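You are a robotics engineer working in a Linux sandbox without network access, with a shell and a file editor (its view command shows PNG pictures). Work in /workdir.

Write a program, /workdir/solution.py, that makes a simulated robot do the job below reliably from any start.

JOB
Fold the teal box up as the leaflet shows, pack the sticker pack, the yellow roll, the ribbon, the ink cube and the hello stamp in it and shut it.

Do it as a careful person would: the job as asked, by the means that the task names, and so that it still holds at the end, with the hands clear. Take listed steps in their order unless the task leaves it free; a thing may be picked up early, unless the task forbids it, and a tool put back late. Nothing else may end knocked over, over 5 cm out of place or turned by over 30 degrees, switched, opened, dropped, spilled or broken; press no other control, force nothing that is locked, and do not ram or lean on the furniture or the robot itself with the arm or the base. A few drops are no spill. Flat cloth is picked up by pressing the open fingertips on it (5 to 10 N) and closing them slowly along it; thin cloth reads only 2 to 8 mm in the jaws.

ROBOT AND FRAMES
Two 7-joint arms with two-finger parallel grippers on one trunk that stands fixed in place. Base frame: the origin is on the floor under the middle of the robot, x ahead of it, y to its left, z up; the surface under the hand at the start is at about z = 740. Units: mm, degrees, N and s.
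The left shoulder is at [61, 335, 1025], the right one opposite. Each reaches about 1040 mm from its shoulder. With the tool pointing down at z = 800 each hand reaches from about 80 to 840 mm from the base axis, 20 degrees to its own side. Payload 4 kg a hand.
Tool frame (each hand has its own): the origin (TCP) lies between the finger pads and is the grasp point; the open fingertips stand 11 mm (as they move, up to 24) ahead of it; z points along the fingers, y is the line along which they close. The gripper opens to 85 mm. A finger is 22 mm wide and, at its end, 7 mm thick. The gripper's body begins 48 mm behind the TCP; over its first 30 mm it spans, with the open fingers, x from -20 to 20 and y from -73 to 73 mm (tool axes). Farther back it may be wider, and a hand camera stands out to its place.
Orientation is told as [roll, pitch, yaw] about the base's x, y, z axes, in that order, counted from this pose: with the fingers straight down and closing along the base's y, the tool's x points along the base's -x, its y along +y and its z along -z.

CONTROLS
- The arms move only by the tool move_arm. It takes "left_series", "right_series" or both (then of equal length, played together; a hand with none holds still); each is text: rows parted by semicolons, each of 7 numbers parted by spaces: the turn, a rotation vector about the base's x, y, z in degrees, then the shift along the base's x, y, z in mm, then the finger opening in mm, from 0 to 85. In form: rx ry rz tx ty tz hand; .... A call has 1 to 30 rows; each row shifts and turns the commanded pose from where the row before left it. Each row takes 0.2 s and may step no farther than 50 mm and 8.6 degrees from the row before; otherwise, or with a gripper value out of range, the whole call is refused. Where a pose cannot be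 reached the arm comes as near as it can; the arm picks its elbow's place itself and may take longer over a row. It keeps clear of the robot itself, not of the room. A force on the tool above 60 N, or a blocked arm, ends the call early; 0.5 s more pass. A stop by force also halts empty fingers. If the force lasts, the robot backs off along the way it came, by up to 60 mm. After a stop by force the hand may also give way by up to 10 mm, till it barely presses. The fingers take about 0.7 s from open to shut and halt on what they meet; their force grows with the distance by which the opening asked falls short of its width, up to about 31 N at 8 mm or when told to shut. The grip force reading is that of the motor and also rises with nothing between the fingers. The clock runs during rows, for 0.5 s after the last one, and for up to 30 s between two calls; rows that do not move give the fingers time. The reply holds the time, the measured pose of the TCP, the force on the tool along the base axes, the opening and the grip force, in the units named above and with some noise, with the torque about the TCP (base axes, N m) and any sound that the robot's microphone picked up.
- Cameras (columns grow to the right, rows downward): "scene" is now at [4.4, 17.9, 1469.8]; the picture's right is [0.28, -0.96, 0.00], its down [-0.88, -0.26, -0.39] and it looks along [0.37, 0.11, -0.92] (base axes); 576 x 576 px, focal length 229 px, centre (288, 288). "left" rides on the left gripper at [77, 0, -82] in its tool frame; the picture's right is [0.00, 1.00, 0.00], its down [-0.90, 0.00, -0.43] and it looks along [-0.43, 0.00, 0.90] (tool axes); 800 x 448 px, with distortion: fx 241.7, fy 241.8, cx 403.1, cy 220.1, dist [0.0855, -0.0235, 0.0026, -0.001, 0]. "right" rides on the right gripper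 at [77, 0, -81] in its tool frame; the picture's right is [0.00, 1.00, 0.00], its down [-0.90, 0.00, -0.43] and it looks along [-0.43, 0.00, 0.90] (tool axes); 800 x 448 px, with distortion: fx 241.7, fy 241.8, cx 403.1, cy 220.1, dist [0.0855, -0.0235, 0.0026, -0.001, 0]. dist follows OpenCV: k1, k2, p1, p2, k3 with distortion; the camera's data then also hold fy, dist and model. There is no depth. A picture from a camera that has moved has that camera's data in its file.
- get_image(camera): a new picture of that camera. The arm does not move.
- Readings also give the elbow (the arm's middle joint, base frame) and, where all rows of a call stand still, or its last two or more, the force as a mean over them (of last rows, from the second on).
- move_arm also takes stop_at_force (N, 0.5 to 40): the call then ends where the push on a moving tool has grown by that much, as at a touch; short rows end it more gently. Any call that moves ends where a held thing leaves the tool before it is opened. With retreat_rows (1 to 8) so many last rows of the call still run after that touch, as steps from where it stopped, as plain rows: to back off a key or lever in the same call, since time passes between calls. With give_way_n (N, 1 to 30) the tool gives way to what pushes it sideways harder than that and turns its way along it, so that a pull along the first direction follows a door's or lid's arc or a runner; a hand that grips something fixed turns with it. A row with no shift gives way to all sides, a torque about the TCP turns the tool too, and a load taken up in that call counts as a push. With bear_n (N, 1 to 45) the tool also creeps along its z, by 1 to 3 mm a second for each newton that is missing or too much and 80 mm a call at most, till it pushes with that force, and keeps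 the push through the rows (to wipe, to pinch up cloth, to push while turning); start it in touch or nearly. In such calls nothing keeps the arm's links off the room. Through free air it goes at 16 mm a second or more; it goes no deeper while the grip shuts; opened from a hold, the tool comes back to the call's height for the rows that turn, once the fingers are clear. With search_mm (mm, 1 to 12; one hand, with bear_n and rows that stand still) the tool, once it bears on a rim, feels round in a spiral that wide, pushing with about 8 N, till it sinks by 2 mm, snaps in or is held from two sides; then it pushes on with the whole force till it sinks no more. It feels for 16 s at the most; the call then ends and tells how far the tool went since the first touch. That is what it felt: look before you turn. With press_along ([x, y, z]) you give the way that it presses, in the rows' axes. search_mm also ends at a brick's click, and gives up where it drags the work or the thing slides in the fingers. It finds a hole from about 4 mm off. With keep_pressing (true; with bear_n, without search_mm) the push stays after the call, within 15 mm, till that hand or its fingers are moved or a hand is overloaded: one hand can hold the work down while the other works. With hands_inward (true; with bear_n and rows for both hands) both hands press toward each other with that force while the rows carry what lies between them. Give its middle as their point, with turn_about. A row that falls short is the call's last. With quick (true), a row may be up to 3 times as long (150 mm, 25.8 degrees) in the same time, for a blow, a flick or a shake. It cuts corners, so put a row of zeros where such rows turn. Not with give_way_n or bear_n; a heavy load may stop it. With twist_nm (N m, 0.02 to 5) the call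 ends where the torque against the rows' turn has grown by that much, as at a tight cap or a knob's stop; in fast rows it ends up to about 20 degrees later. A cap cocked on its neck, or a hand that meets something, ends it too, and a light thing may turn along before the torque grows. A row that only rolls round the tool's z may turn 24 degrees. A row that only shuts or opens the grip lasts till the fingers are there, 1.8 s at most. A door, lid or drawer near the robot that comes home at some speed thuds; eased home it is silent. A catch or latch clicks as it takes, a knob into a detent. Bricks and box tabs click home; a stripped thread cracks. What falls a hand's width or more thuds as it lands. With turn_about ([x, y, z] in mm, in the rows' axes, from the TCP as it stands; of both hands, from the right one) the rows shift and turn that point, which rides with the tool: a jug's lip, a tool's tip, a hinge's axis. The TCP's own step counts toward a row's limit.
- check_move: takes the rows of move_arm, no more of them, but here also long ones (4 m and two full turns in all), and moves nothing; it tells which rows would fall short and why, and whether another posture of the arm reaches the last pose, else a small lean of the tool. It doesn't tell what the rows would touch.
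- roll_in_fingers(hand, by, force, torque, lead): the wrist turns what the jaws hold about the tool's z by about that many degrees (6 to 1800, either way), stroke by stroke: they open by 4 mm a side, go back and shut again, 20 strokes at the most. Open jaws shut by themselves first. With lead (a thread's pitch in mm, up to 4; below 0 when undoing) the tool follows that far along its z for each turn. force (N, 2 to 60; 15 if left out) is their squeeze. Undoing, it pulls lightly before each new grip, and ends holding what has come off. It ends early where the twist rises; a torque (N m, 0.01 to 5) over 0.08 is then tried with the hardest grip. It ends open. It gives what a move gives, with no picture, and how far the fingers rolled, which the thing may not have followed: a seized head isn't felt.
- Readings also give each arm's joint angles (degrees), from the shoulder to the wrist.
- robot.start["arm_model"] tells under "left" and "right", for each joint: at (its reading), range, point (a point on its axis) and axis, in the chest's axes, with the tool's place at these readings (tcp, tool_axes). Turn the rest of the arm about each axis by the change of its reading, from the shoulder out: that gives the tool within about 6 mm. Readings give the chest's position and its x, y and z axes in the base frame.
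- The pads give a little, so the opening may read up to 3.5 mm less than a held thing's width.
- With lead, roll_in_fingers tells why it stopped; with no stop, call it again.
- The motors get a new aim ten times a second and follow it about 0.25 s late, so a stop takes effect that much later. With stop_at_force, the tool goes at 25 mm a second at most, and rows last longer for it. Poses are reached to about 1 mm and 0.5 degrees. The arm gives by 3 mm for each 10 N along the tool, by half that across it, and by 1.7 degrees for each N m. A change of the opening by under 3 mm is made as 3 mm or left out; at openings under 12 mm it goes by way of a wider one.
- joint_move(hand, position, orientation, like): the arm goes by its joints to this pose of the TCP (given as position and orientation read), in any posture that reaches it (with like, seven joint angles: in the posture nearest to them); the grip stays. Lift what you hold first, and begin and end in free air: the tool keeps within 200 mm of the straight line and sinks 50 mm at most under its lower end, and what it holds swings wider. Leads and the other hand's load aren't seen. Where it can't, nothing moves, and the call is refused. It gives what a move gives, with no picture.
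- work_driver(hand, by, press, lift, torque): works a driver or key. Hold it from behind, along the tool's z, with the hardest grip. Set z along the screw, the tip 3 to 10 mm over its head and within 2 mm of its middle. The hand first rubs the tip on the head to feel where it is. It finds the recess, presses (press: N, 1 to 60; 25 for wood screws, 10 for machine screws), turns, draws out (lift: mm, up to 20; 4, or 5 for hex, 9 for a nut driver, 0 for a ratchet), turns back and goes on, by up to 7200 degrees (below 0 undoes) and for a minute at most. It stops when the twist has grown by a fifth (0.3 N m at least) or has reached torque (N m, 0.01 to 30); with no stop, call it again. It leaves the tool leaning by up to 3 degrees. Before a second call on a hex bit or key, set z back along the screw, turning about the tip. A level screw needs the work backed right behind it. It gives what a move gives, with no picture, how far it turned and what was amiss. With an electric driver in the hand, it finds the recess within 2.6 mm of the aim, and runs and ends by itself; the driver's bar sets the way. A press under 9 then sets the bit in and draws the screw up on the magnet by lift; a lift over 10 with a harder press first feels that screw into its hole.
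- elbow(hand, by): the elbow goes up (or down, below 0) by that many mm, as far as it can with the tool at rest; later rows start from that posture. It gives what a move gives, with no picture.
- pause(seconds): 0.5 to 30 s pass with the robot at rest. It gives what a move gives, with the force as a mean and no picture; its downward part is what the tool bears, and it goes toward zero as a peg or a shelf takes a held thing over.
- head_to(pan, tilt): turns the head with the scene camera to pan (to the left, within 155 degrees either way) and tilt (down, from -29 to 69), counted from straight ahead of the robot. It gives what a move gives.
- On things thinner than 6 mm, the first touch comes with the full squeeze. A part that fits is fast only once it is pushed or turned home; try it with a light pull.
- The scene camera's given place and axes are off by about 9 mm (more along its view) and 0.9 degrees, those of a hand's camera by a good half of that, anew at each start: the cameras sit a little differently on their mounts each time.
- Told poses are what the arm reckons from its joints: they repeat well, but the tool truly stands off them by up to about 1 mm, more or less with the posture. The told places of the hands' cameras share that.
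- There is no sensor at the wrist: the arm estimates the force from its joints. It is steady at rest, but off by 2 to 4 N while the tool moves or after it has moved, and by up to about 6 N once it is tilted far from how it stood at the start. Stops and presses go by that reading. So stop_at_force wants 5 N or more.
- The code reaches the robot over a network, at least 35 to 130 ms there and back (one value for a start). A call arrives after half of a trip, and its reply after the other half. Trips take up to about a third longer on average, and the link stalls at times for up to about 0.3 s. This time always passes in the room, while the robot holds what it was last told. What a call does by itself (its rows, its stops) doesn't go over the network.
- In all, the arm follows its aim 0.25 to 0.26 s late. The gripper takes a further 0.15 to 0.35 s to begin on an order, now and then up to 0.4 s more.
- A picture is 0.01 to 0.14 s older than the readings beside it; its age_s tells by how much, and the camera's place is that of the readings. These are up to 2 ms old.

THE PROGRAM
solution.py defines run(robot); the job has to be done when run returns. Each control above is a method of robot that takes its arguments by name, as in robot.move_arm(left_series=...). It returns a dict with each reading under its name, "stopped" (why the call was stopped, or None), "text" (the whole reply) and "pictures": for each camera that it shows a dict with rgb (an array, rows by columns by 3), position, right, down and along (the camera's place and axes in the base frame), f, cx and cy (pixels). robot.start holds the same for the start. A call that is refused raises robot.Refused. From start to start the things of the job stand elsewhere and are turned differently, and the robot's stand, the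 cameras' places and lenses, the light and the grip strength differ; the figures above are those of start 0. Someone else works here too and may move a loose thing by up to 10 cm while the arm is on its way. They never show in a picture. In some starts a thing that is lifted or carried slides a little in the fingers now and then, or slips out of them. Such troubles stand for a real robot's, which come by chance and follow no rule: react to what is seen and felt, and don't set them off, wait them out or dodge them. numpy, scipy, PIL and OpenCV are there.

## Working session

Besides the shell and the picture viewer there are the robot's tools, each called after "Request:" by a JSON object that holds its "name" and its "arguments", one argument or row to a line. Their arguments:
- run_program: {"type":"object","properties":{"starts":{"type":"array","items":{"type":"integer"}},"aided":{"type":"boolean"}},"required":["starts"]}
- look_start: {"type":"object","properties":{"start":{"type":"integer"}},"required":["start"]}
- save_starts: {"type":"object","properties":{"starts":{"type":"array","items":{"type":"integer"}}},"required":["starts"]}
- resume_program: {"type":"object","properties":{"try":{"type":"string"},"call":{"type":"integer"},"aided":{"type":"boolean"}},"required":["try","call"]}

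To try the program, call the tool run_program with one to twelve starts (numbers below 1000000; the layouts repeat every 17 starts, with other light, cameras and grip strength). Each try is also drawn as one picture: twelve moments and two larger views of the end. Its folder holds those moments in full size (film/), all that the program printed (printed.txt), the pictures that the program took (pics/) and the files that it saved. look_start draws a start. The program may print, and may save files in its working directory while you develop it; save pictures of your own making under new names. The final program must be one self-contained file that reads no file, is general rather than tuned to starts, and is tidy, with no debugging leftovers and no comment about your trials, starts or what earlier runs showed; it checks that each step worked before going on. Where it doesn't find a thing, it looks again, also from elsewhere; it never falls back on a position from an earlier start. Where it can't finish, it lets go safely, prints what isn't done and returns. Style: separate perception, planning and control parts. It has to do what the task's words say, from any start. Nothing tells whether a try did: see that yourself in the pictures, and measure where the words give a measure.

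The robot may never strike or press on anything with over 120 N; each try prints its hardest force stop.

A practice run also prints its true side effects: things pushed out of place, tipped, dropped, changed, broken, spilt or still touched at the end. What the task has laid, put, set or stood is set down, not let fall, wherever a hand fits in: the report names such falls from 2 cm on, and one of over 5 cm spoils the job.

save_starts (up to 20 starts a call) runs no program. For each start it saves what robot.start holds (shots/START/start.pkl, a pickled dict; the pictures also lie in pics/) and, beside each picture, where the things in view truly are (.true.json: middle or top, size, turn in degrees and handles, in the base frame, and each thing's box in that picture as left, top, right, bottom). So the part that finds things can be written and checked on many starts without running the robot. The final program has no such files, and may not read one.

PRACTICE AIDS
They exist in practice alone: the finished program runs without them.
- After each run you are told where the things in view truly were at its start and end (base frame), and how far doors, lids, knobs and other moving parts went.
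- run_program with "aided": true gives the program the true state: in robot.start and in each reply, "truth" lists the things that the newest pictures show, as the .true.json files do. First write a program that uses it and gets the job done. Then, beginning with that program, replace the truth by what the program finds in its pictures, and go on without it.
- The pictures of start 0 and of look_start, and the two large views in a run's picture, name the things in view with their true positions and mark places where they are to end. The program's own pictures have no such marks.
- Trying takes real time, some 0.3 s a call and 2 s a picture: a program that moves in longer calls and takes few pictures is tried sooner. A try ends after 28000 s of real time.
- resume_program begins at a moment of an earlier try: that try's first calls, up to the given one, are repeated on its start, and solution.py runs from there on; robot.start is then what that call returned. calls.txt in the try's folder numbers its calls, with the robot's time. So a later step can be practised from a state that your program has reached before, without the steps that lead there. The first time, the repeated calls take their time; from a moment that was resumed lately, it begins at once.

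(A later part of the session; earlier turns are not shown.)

```bash
cd /workdir && sed -n 330,640p src/p3_control.py; cat dev/hook.py dev/lib.py
```

```text
            self.arms.go(fold.hand, *fold.leaving(top), step=14)

        self.achieve(f'folding the {fold.name}', lambda: self.box.angle(fold.name) >= fold.least, act, fold.choices())

    def fold_side(self, side):
        fold, hold = SIDES[side]
        self.fold_flat(fold, hold)
        self.box = self.box.folded({f'{side} {end} ear': -28 for end in ('front', 'back')})

    def fold_ear(self, ear, hold):
        def act(attempt):
            self.get_set(ear.hand, ear.ready(), hold)
            top = ear.sweep + 3 * attempt
            self.arms.settle(ear.hand, ear.ready(), step=25)
            self.arms.go(ear.hand, *ear.sweeping(top), *[STILL] * 15)
            self.arms.go(ear.hand, *ear.leaving(top))

        self.achieve(f'folding the {ear.name}', lambda: self.box.angle(ear.name) >= ear.least, act, ear.choices())

    def slide_box(self, goal, hand, grip):
        """Pinches a standing wall and slides the box over the table."""
        def act(_):
            if self.hold is None or self.hold.hand == hand:
                self.travel({hand: grip, other(hand): self.lookout(-SIGNS[hand] * 170, 0, -SIGNS[hand] * 180)}, 105)
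            self.arms.go(hand, above(grip, 100), STILL, STILL)
            self.arms.go(hand, grip, step=20)
            self.arms.go(hand, *[Pose(width=0)] * 4)
            if not 1.2 < self.arms.width(hand) < 14:
                raise Setback('the wall is not between the fingers')
            watch = Pose(vec(0, -SIGNS[hand] * 170, 0), self.arms.aim(other(hand)).attitude * vec(1, 0, 0))
            self.travel({other(hand): watch}, 150)
            obstacles = np.vstack([leaflet_points(self.table)[::18], self.clutter,
                                   *map(thing_points, self.things.values())])
            for place in sliding_path(self.box, self.box.moved(*goal[:3]), grip.position, obstacles):
                self.box = place
                self.arms.move({hand: [grip._replace(width=None), STILL], other(hand): [above(watch, 150)]}, step=15)
            self.arms.go(hand, *[Pose(width=grip.width)] * 3, above(grip, 105), step=25)

        self.achieve('sliding the box', lambda: self.box.distance_to(goal) < 12, act)

    def fold_sides(self):
        """Raises one side, slides the blank by it to where there is room, raises the other."""
        first = first_side(self.box, self.table)
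        self.fold_side(first)
        fold = SIDES[first][0]
        grip = tips_at(fold.hinge + 2 * fold.out + 20 * fold.away + vec(0, 0, 15), (fold.yaw, *(10 * fold.away[:2])), 45)
        self.slide_box(work_place(self.box, self.table, self.things.values(), ROOM_TO_FOLD), fold.hand, grip)
        self.fold_side('near' if first == 'far' else 'far')

    def fold_ears(self):
        for ear, hold in EARS:
            self.fold_ear(ear, hold)

    def curl_front(self):
        def act(attempt):
            self.get_set(LEFT, FRONT_EDGE.ready(), HOLD_BACK, 125)
            if sum(map(self.box.angle, FRONT_CURLED)) < 10:
                self.crack(FRONT_EDGE, 19 + 3 * attempt)
            else:
                self.arms.settle(LEFT, FRONT_EDGE.ready(), step=15)
            up, over, back = curling_path()
            self.arms.go(LEFT, *up, step=5)
            self.arms.go(LEFT, *over, *[STILL] * 6, step=8)
            self.arms.go(LEFT, *back, above(back[-1], 125), step=12)

        self.achieve('raising the front wall', lambda: min(self.box.angle('front'), self.box.angle('rim')) > 27,
                     act, front_choices())

    def roll_front(self):
        """Rolls the inner wall over the ears and presses its tabs into their slots."""
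        def act(_):
            start, over, down = rolling_path()
            self.get_set(LEFT, start, HOLD_BACK, 125)
            self.arms.settle(LEFT, start, step=20)
            self.arms.go(LEFT, *over, STILL, STILL, step=8)
            for pose in down:
                self.arms.go(LEFT, pose, STILL, STILL, step=5)
            for width in (17, 10, 0):
                self.arms.go(LEFT, outer_pad(83, 9, 0, width), *[STILL] * 4, step=4)
            upright = self.arms.width(LEFT) < 12
            self.arms.go(LEFT, *[Pose(width=22 if upright else 50)] * 3)
            self.arms.go(LEFT, above(self.arms.aim(LEFT), 85 if upright else 125), step=20)
            if upright:
                rim = tips_at((0, 70, 60), (180, 0, 0))
                self.arms.settle(LEFT, rim, STILL, STILL)
                self.arms.go(LEFT, nudged(rim, 0, 0, -22), STILL, STILL, step=4)
                self.arms.go(LEFT, rim, above(rim, 125), step=20)

        self.achieve('locking the front wall', lambda: self.box.angle('front') > 82 and self.box.angle('inner') > 85,
                     act, front_choices())

    def fold_front(self):
        self.curl_front()
        self.roll_front()

    def crease_back(self):
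        """Creases the back wall by tipping the tray up over it, which leaves the lid lying flat."""
        goal = work_place(self.box, self.table, self.things.values(), ROOM_TO_TIP)
        if abs(goal.y - self.box.y) > 14 or abs(goal.x - self.box.x) > 20 or abs(self.box.yaw) > 5:
            self.slide_box(goal, LEFT, tips_at((0, 77.5, 22), (180, 0, 0), 35))

        def act(_):
            tilt = int(self.box.angle('back'))
            self.get_set(LEFT, tray_lifter(tilt, -9), HOLD_BACK_WALL, 105 + 2 * tilt)
            self.arms.settle(LEFT, tray_lifter(tilt, -9), step=25)
            self.arms.go(LEFT, *[tray_lifter(a, 7) for a in (tilt, *range(tilt + 4, 30, 4))], STILL, STILL, step=6)
            self.arms.go(LEFT, *[tray_lifter(a, 6) for a in range(34, 96, 6)], *[STILL] * 20)
            self.arms.go(LEFT, *[tray_lifter(a, 4) for a in range(86, 55, -6)], tray_lifter(52, 0), tray_lifter(50, -30))

        self.box = self.box._replace(on_lid=True)
        self.achieve('creasing the back wall', lambda: self.box.angle('back') > 28, act,
                     [{'back': angle} for angle in np.arange(0, 61, 1.5)])

    def fold_lid(self):
        self.travel({RIGHT: LID_FOLDS[0].ready()}, 130)
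        for fold in LID_FOLDS:
            self.fold_flat(fold, HOLD_LID)

    def lower_tray(self):
        def act(_):
            tilt = self.box.angle('back')
            self.travel({LEFT: on_rim(tilt + 6), RIGHT: Pose(vec(0, -290, 0), (-180, 0, 0), 0)}, 210)
            self.measure()
            self.arms.settle(LEFT, on_rim(tilt + 6), step=25)
            self.arms.go(LEFT, *map(on_rim, np.linspace(tilt, 0, 9)), on_rim(0, 4), STILL, STILL, step=8)
            self.arms.go(LEFT, on_rim(0, -15), step=6)
            self.arms.go(LEFT, above(on_rim(0), 130))
            self.box = self.box._replace(on_lid=False)

        self.achieve('lowering the tray', lambda: not self.box.on_lid, act)

    # ---- packing ---------------------------------------------------------------------

    def notice(self, view, around=None):
        """Takes note of the things that a view shows and returns their names."""
        things = find_things(view, self.table, self.box, around)
        self.things.update(things)
        return things.keys()

    def plan(self, name):
        others = [thing for thing in self.things.values() if thing.name != name]
        obstacles = np.vstack([leaflet_points(self.table), box_points(self.box), self.clutter,
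                               *map(thing_points, others)])
        for slot in itertools.islice(free_slots(name, self.box, others), 12):
            transfer = plan_transfer(self.things[name], slot, self.box, obstacles)
            if transfer:
                return transfer
        return None

    def look_in(self, hand=LEFT):
        """Looks straight down into the tray."""
        self.stand_aside([other(hand)])
        yaw = 180 * SIGNS[hand] - self.box.yaw
        self.reach_over(hand, Pose(vec(-70, 0, 0), vec(yaw, 0, 0), 85), 150)
        view, = self.measure([hand])
        return self.notice(view, self.box[:2])

    def seek(self, name):
        """Looks for a thing in the tray, then all over the table."""
        self.things.pop(name, None)
        if name in self.look_in():
            return
        self.stand_aside()
        if not any(name in self.notice(scene) for scene in self.scene_views()):
            for y in (0, 200, 400):
                point = vec(max(380, self.table.near + 120), y, TABLE_TOP)
                self.reach_over(LEFT, Pose(self.box.from_base(point), vec(170 - self.box.yaw, 0, 0), 85), 230)
                if name in self.notice(self.view(LEFT)):
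                    return
            raise Setback('it is not to be seen')

    def home_in(self, name):
        """Brings a hand over the thing, till a close look shows it where the hand expects it."""
        for _ in range(self.TRIES):
            if name not in self.things:
                self.seek(name)
            known, transfer = self.things[name], self.plan(name)
            if transfer is None:
                del self.things[name]
                raise Setback('there is no room to take it')
            self.stand_aside([other(transfer.hand)])
            self.reach_over(transfer.hand, transfer.grasp, 105)
            if name not in self.notice(self.view(transfer.hand), known[1:3]):
                del self.things[name]
            elif math.dist(known[1:3], self.things[name][1:3]) < 12:
                closer = self.plan(name)
                if closer and closer.hand == transfer.hand:
                    return closer
        raise Setback('it was not found at close range')

    def pick(self, name, transfer):
        arms, hand, width = self.arms, transfer.hand, KINDS[name].width
        self.reach_over(hand, transfer.grasp, 105)
        arms.go(hand, nudged(transfer.grasp, 0, 0, 28), STILL, step=30)
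        if arms.go(hand, transfer.grasp, step=10, stop_at_force=12):
            raise Setback('the fingers met something on their way down')
        arms.go(hand, *[Pose(width=width - 9)] * 5)
        if abs(arms.width(hand) + 1 - width) > 4:
            raise Setback('it is not between the fingers')
        self.load = transfer

    def place(self, transfer):
        arms, hand = self.arms, transfer.hand
        path = carrying_path(transfer, self.box, self.table)
        arms.go(hand, path[0], step=15, carrying=True)
        arms.go(hand, *path[1:], STILL, step=35, carrying=True)
        box = self.box
        self.measure([hand])
        if box.distance_to(self.box) > 20:
            raise Setback('the box has moved')
        arms.go(hand, path[-1], STILL, carrying=True)
        arms.go(hand, nudged(transfer.place, 0, 0, -2)._replace(width=None), step=10, stop_at_force=7, carrying=True)
        if arms.aim(hand).position[2] > transfer.place.position[2] + 9:
            raise Setback('it does not go down to the floor')
        self.unload(transfer.place)

    def unload(self, pose):
        hand, self.load = self.load.hand, None
        self.arms.go(hand, *[Pose(width=pose.width)] * 4)
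        self.arms.go(hand, above(self.arms.aim(hand), 90), step=20)

    def put_back(self):
        """Sets what a hand still holds down where it was taken from."""
        arms, load = self.arms, self.load
        if load and arms.width(load.hand) > arms.aims[load.hand].width + 3:
            grasp = load.grasp._replace(width=None)
            lifted = above(arms.aim(load.hand), max(85, arms.aim(load.hand).position[2]))
            arms.go(load.hand, lifted, way_out(lifted, self.box, self.table),
                    way_out(above(grasp, 85), self.box, self.table), above(grasp, 85), nudged(grasp, 0, 0, 20))
            arms.go(load.hand, grasp, step=10, stop_at_force=7)
            self.unload(load.grasp)
        self.load = None

    def pack(self, name):
        for _ in range(2 * self.TRIES):
            try:
                transfer = self.home_in(name)
                self.pick(name, transfer)
                del self.things[name]
                self.place(transfer)
                self.look_in(transfer.hand)
            except Setback as setback:
                print(f'packing the {name}: {setback}')
                self.recover()
                self.look_in()
            if name in self.things and is_packed(self.things[name], self.box):
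                return
        raise Failure(f'the {name} could not be packed')

    # ---- shutting --------------------------------------------------------------------

    def shut(self):
        def act(_):
            arms = self.arms
            start, path = lid_path(self.box.angle('back'), self.box.angle('lid'))
            self.travel({LEFT: on_rim(0), RIGHT: start}, 200)
            self.measure()
            arms.settle(LEFT, on_rim(0, -8), step=25)
            arms.go(LEFT, on_rim(0, 7), step=4)
            arms.settle(RIGHT, start, step=25)
            arms.go(RIGHT, *path, STILL, STILL, step=12)
            arms.go(LEFT, on_rim(0, -8), nudged(on_rim(0, -8), 0, 45, 0), step=12)
            arms.move({RIGHT: [braced_pusher(a) for a in range(55, 71, 3)],
                       LEFT: [nudged(flap_pusher(70, 55), 0, 30, 0)]}, step=12)
            arms.settle(LEFT)
            arms.go(LEFT, *[flap_pusher(70, a) for a in range(50, 116, 5)], STILL, STILL, step=6)
            angles = range(72, 83, 2)
            arms.move({RIGHT: [braced_pusher(a) for a in angles] + [STILL] * 2,
                       LEFT: [flap_pusher(a, 185 - a) for a in angles]}, step=3)
            arms.shift(LEFT, 0, 25, 5, step=8)
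            arms.shift(LEFT, 0, 70, 60)
            arms.go(RIGHT, *[braced_pusher(a) for a in (84, 86, 88, 90)], braced_pusher(90, -2), *[STILL] * 10, step=3)
            arms.shift(RIGHT, 0, -4, 10, step=4)
            arms.shift(RIGHT, 0, -4, 25, wait=10, step=4)
            arms.shift(RIGHT, 0, -40, 110, wait=5, step=20)
            self.box = self.box.folded({'back': 88, 'lid': 91, 'flap': 87})

        self.achieve('shutting the lid', lambda: self.box.angle('back') > 80 and self.box.angle('back') + self.box.angle('lid') > 176,
                     act, lid_choices())

    def give_up(self):
        try:
            self.release()
        except Setback as setback:
            print(f'drawing back: {setback}')

    # ---- the whole -------------------------------------------------------------------

    def steps(self):
        return [('finding the blank', self.survey),
                ('the sides', self.fold_sides),
                ('the ears', self.fold_ears),
                ('the front wall', self.fold_front),
                ('the back wall', self.crease_back),
                ('the wings and the flap', self.fold_lid),
                ('setting the tray down', self.lower_tray),
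                *[(f'packing the {name}', lambda name=name: self.pack(name)) for name in SLOTS],
                ('shutting the box', self.shut)]


def run(robot):
    job = Job(robot)
    steps = job.steps()
    for index, (_, step) in enumerate(steps):
        try:
            step()
        except (Failure, Setback) as problem:
            print(f'Stopped, since {problem}. Not done: ' + ', '.join(name for name, _ in steps[index:]) + '.')
            job.give_up()
            return
    print('The box is folded, packed and shut.')


# ---- practice hook ----
import pickle as _pk, sys as _sys, traceback as _tb
np.set_printoptions(suppress=True, precision=1, linewidth=200)
_RESUME = None
_STOP_AFTER = None
_N = {'left side': 'far side', 'right side': 'near side', 'left front ear': 'far front ear', 'left back ear': 'far back ear', 'right front ear': 'near front ear',
      'right back ear': 'near back ear', 'front wall': 'front', 'wall top': 'rim', 'inner wall': 'inner', 'back wall': 'back', 'lid': 'lid', 'lid flap': 'flap',
      'left lid wing': 'far wing', 'right lid wing': 'near wing'}
class _Log:
    def __init__(s, robot):
        s.robot, s.start, s.Refused, s.n, s.t, s.truth, s.f, s.npic = robot, robot.start, robot.Refused, 0, 0, {}, open('log.txt', 'w'), 0
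    def say(s, *a): print('%d t%.0f' % (s.n, s.t), *a, file=s.f, flush=True)
    def __getattr__(s, name):
        def call(**k):
            r = getattr(s.robot, name)(**k); s.n += 1; s.t = r.get('time', s.t)
            for t in (r.get('truth') or []): s.truth[t['name']] = t
            fr = _sys._getframe(1)
            while fr.f_code.co_name in ('move', 'go', 'shift', 'settle', 'view', '<listcomp>'): fr = fr.f_back
            if name == 'move_arm':
                heard = re.search(r'heard:[^\n]*', r['text'])
                s.say('  .', fr.f_code.co_name, fr.f_lineno, *['%s %s F%s w%.1f' % (h[0], s.job.box.from_base(r[h+'_position']).round(), (vec(*r[h+'_ft_force']) @ about_z(s.job.box.yaw)).round(), r[h+'_width']) for h in HANDS],
                      heard.group(0) if heard else '', r['stopped'] or '', r['text'] if 'out of reach' in r['text'] else '')
            else: s.npic += 1; s.say('  .', name, k, 'pic', s.npic)
            return r
        return call
def _dev(robot):
    log = _Log(robot); job = Job(log); log.job = job
    mb = measure_box
    def measure_box2(views, box, choices=()):
        b = mb(views, box, choices); T = log.truth
        out = ['M', *['%.2f' % agreement([v], b) for v in views], 'all %.2f' % agreement(views, b), vec(*b[:3])]
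        if 'teal box' in T:
            t = T['teal box']; c = (b.frames()[0][0] @ vec(0, 0, 1.5)+b.frames()[1][0])
            out += ['err', vec(c[0]-t['centre'][0], c[1]-t['centre'][1], wrap(b.yaw-t['yaw']-180))]
        for k, n in _N.items():
            t = T.get('teal box '+k, {}).get('now')
            if n in b.angles or (t and abs(t) > 3): out.append('%s %.0f/%s' % (''.join(w[0] for w in n.split()) if ' ' in n else n, b.angle(n), '?' if t is None else '%.0f' % t))
        log.say(*out); return b
    globals()['measure_box'] = measure_box2
    ft = find_things
    def find_things2(view, table, box, around=None):
        things = ft(view, table, box, around); out = []
        for n, t in things.items():
            tr = log.truth.get(n)
            out.append('%s %s' % (n.split()[-1], np.r_[box.from_base((t.x, t.y, 0))[:2], t.yaw-box.yaw]) + (' e%s' % vec(t.x-tr['centre'][0], t.y-tr['centre'][1], 0 if t.kind.round else wrap(t.yaw-tr['yaw'], 90)) if tr else ''))
        log.say('T', view.camera, *out); return things
    globals()['find_things'] = find_things2
    globals()['print'] = lambda *a, **k: (__import__('builtins').print(*a, **k), None if 'file' in k else log.say('!!', *a))
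    steps = job.steps(); first = 0
    if _RESUME:
        first, log.n, state, job.arms.box, job.arms.aims = _pk.load(open(_RESUME, 'rb'))
        job.box = Box(*job.box); job.arms.aims = {h: Pose(*a) for h, a in job.arms.aims.items()}
        job.mounts, job.clutter, job.table = state['mounts'], state['clutter'], Table(*state['table'])
        job.things = {n: Thing(*t) for n, t in state['things'].items()}
        job.hold = state['hold'] and globals()[state['hold']]
    for i, (name, step) in list(enumerate(steps))[first:]:
        state = dict(mounts=job.mounts, clutter=job.clutter, table=job.table and tuple(job.table), things={n: tuple(t) for n, t in job.things.items()},
                     hold=next((k for k, v in globals().items() if k.startswith('HOLD_') and v is job.hold), None))
        _pk.dump((i, log.n, state, tuple(job.box), {h: tuple(a) for h, a in job.arms.aims.items()}), open('state%d.pkl' % i, 'wb'))
        log.say('=====', i, name)
        try: step()
        except (Failure, Setback) as p:
            print('Stopped at', name, p); job.give_up(); return
        if i == _STOP_AFTER: break
    print('done t=%.0f' % log.t)
run = _dev
import json, glob, os, sys, time, pickle
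from PIL import Image
for _f in sorted(glob.glob('/workdir/src/p*.py')):
    exec(compile(open(_f).read(), _f, 'exec'))
np.set_printoptions(suppress=True, precision=2, linewidth=200)
def pic(path):
    d = json.load(open(path.replace('.png', '.json'))); d['rgb'] = np.array(Image.open(path).convert('RGB')); return d
def view(path, mounts={}):
    cam = path[:-4].split('_')[-1]
    return View(cam, pic(path), mounts.get(cam))
def truth(n):
    out = {}
    for cam in ('left', 'right', 'scene'):
        for t in json.load(open('/workdir/shots/%d/pics/000_%s.true.json' % (n, cam)))['things']: out[t['name']] = t
    return out
def true_box(n):
    t = truth(n % 17)['teal box']; return Box(t['centre'][0], t['centre'][1], t['yaw'] % 360-180)
def overlay(v, box, sc=1, reach=4):
    im = cv2.resize(v.rgb.astype(np.uint8), None, fx=sc, fy=sc, interpolation=cv2.INTER_CUBIC)
    e = expected_edges(v, box); s = seen_edges(e, reach)
    for P, col in ((e.pixels, (255,0,0)), (s.pixels, (255,255,0))):
        for p in P: cv2.circle(im, tuple(int(round(((x+.5)*sc-.5)*16)) for x in p), 12, col, -1, cv2.LINE_AA, 4)
    return im
def save(ims, cols, name='m'):
    h = max(i.shape[0] for i in ims); w = max(i.shape[1] for i in ims)
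    W = np.zeros((h*((len(ims)+cols-1)//cols), w*cols, 3), np.uint8)
    for k, i in enumerate(ims): W[k//cols*h:k//cols*h+i.shape[0], k%cols*w:k%cols*w+i.shape[1]] = np.clip(i, 0, 255)
    Image.fromarray(W).save('/workdir/pics/%s.png' % name)
```

```bash
cd /workdir && ls runs | tail -20; ls pics | head -50; ls runs/043_start14; cat mont.py; cat dev/mock.py
```

```text
033_start14
034_start14
035_start14
036_start14
037_start14
038_start14
039_start14
040_start14
041_start14
042_start10
042_start11
042_start3
042_start4
042_start6
042_start8
043_start0
043_start10
043_start14
043_start4
043_start6
l.png
l0.png
l1.png
l2.png
l3.png
l4.png
l5.png
m.png
m0.png
m1.png
m2.png
o016.png
o018.png
o020.png
o023.png
calls.txt
film
film.png
log.txt
pics
printed.txt
solution.py
state0.pkl
state1.pkl
state2.pkl
state3.pkl
state4.pkl
state5.pkl
#!/usr/bin/env python3
"""mont.py [run-prefix|last] cols scale names... -> pics/m.png"""
import sys, glob
from PIL import Image, ImageDraw
run = sorted(glob.glob('/workdir/runs/*/'))[-1] if sys.argv[1]=='last' else glob.glob('/workdir/runs/'+sys.argv[1]+'*/')[0]
cols=int(sys.argv[2]); sc=float(sys.argv[3]); names=sys.argv[4:]
fs=sorted(f for f in glob.glob(run+'pics/*.png') if not f.split('/')[-1].startswith('000'))
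if names:
    sel=[]
    for n in names:
        if ':' in n:
            a,b=n.split(':'); sel+=fs[int(a) if a else None:int(b) if b else None]
        else: sel+=[f for f in fs if n in f.split('/')[-1]]
    fs=sel
w,h=int(800*sc),int(448*sc)
W=Image.new('RGB',(w*cols,h*((len(fs)+cols-1)//cols)))
for i,f in enumerate(fs):
    im=Image.open(f).convert('RGB')
    if 'scene' in f: im=im.crop((128,130,528,354))
    im=im.resize((w,h),Image.LANCZOS); ImageDraw.Draw(im).text((4,4),f.split('/')[-1][:-4],fill=(255,255,0))
    W.paste(im,((i%cols)*w,(i//cols)*h))
W.save('/workdir/pics/m.png'); print(run,[f.split('/')[-1] for f in fs])
"""Runs the control code against a kinematic stand-in and reports reach and clearances."""
import sys; sys.path.insert(0,'/workdir/dev')
exec(open('/workdir/dev/lib.py').read())
import geo
from scipy.spatial import cKDTree
class Mock:
    class Refused(Exception): pass
    def __init__(s, n):
        s.start = pickle.load(open('/workdir/shots/%d/start.pkl' % n, 'rb')); s.log = []; s.t = 0; s.calls = 0
        s.P = {h: [vec(*s.start[h+'_position']), POINTING_DOWN.copy(), 85] for h in HANDS}
    def move_arm(s, left_series, right_series, **o):
        rows = {h: [list(map(float, r.split())) for r in x.split(';')] for h, x in ((LEFT, left_series), (RIGHT, right_series))}
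        assert len(rows[LEFT]) == len(rows[RIGHT]) <= 30
        for k in range(len(rows[LEFT])):
            for h in HANDS:
                r = vec(*rows[h][k]); assert np.linalg.norm(r[:3]) <= 8.6 and np.linalg.norm(r[3:6]) <= 50, r
                s.P[h] = [s.P[h][0]+r[3:6], rotation(r[:3]) @ s.P[h][1], r[6]]
            s.log.append((s.step, sys._getframe(2).f_code.co_name+':%d' % sys._getframe(2).f_lineno if sys._getframe(2).f_code.co_name not in ('go',) else sys._getframe(3).f_code.co_name+':%d' % sys._getframe(3).f_lineno, s.job.box, dict(s.P), dict(s.job.things)))
        s.t += 0.2*len(rows[LEFT])+0.6; s.calls += 1
        out = dict(s.start, stopped=None, text='')
        for h in HANDS:
            p, R, w = s.P[h]
            out[h+'_position'] = p; out[h+'_orientation'] = Rotation.from_matrix(R @ POINTING_DOWN).as_euler('xyz', degrees=True)
            out[h+'_width'] = w + (9 if s.grip else 0); out[h+'_ft_force'] = (0, 0, 0)
        return out
def simulate(n):
    m = Mock(n); m.grip = False; job = Job(m); m.job = job; m.step = ''
    v = view('/workdir/shots/%d/pics/000_scene.png' % n); b = true_box(n)
    def survey():
        job.box = b; job.table = find_table(v, b)
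        for left_yaw, right_yaw, z in ((250, -90, 140), (180, -180, 100), (90, -265, 160)):
            job.arms.move({LEFT: [job.lookout(150, z, left_yaw), STILL], RIGHT: [job.lookout(-170, z, right_yaw), STILL]})
        job.notice(v); job.clutter = find_clutter(v, b, job.table, job.things.values()); job.notice = lambda view, around=None: list(SLOTS)
    job.survey = survey; job.view = lambda c: None
    def measure(cameras=HANDS, choices=()):
        m.pics = getattr(m, 'pics', 0)+len(cameras)
        if choices:
            names = list(choices[0])
            if names == ['back']: a = {'back': 40}
            elif 'lid' in names: a = {}
            elif 'rim' in names: a = FRONT_CURLED if job.box.angle('front') < 5 else FRONT_LOCKED
            else: a = {names[0]: 100 if 'wing' in names[0] else 56 if names[0] == 'flap' else 86}
            job.box = job.box.folded(a)
        return [None]*len(cameras)
    job.measure = measure
    def press(hand, force): job.arms.shift(hand, 0, 0, -3, wait=6)
    job.arms.press = press
    def wrapgrip(f):
        def g(*a):
            m.grip = True; f(*a); m.grip = False
        return g
    job.slide_box = wrapgrip(job.slide_box); job.pick = wrapgrip(job.pick)
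    place = job.place
    def place2(tr):
        place(tr); name = m.step[12:]; job.things[name] = in_slot(name, SLOTS[name], job.box)
    job.place = place2
    for name, step in job.steps():
        m.step = name; step()
    return m, job
NAMES = {'far side':'far','near side':'near','far front ear':'farF','far back ear':'farB','near front ear':'nearF','near back ear':'nearB','rim':'top','far wing':'farW','near wing':'nearW'}
_cl = {}
def cloud(P):
    w = round(P[2])
    if w not in _cl:
        G = geo.gripper(w); _cl[w] = G[np.unique(np.round(G/np.where(G[:, 2:] > -20, 3, 7)), axis=0, return_index=True)[1]]
    return _cl[w] @ P[1].T+P[0]
def report(n, boxcheck=False):
    m, job = simulate(n); worst = {}
    leaf = cKDTree(np.array([vec(*p, TABLE_TOP)+vec(LEAFLET_SLOPE*h, 0, h) for f in job.table.leaflets for p in np.linspace(*f, 100) for h in np.linspace(0, 265, 60)]))
    cl = cKDTree(np.vstack([job.clutter, job.clutter-(0,0,30)]))
    def note(key, val, lim):
        if val < lim and val < worst.get(key, 1e9): worst[key] = val
    last = None
    for step, where, box, P, things in m.log:
        if last and all(np.allclose(P[h][0], last[h][0]) and np.allclose(P[h][1], last[h][1]) for h in HANDS): continue
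        last = P
        C = {h: cloud(P[h]) for h in HANDS}
        if np.linalg.norm(P[LEFT][0]-P[RIGHT][0]) < 330: note((step, where, 'hands'), cKDTree(C[LEFT], balanced_tree=False, compact_nodes=False).query(C[RIGHT], distance_upper_bound=40)[0].min(), 20)
        for h in HANDS:
            note((step, where, h, 'leaflet'), leaf.query(C[h], distance_upper_bound=30)[0].min(), 12)
            note((step, where, h, 'clutter'), cl.query(C[h], distance_upper_bound=30)[0].min(), 12)
            pts = [np.zeros((1,3))]+[thing_points(t) for t in things.values() if t.name != step[12:]]
            note((step, where, h, 'things'), cKDTree(np.vstack(pts)).query(C[h], distance_upper_bound=30)[0].min(), 3.5 if step[:4] == 'pack' else 10)
            d = np.linalg.norm(P[h][0]-310*P[h][1][:, 2]-SHOULDERS[h])
            note((step, where, h, 'far'), 734-d, 15); note((step, where, h, 'close'), d-245, 10)
            if boxcheck:
                G = C[h][C[h][:, 2] < TABLE_TOP+260]
                if len(G) and np.linalg.norm(P[h][0][:2]-box.origin[:2]) < 420:
                    for (name, panel), R, t in zip(PANELS.items(), *box.frames()):
                        q = (G-t) @ R; q = q[np.abs(q[:, 2]-1.5) < 10]
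                        if not len(q) or 'tab' in name: continue
                        c = np.array(panel.outline, float); e = np.roll(c, -1, 0)-c; e /= np.linalg.norm(e, axis=1)[:, None]
                        o = q[:, None, :2]-c; out = np.maximum(0, (e[:, 1]*o[..., 0]-e[:, 0]*o[..., 1]).max(1))
                        if name not in ("base",) and where[:5] not in ("crack","shift") and not (name in ("lid","back") and step[:3]=="the"): note((step, where, h, name), np.hypot(out, q[:, 2]-1.5).min()-1.5, 6)
    print(n, 'time %.0f calls %d pics %d' % (m.t, m.calls, m.pics))
    groups = {}
    for k, val in worst.items(): groups.setdefault(k[:2], []).append(' '.join(k[2:])+' %.0f' % val)
    for k, val in groups.items(): print('   ', *k, '|', ', '.join(val))
if __name__ == '__main__':
    for n in sys.argv[1:]: report(int(n.rstrip('b')), n[-1] == 'b')
```

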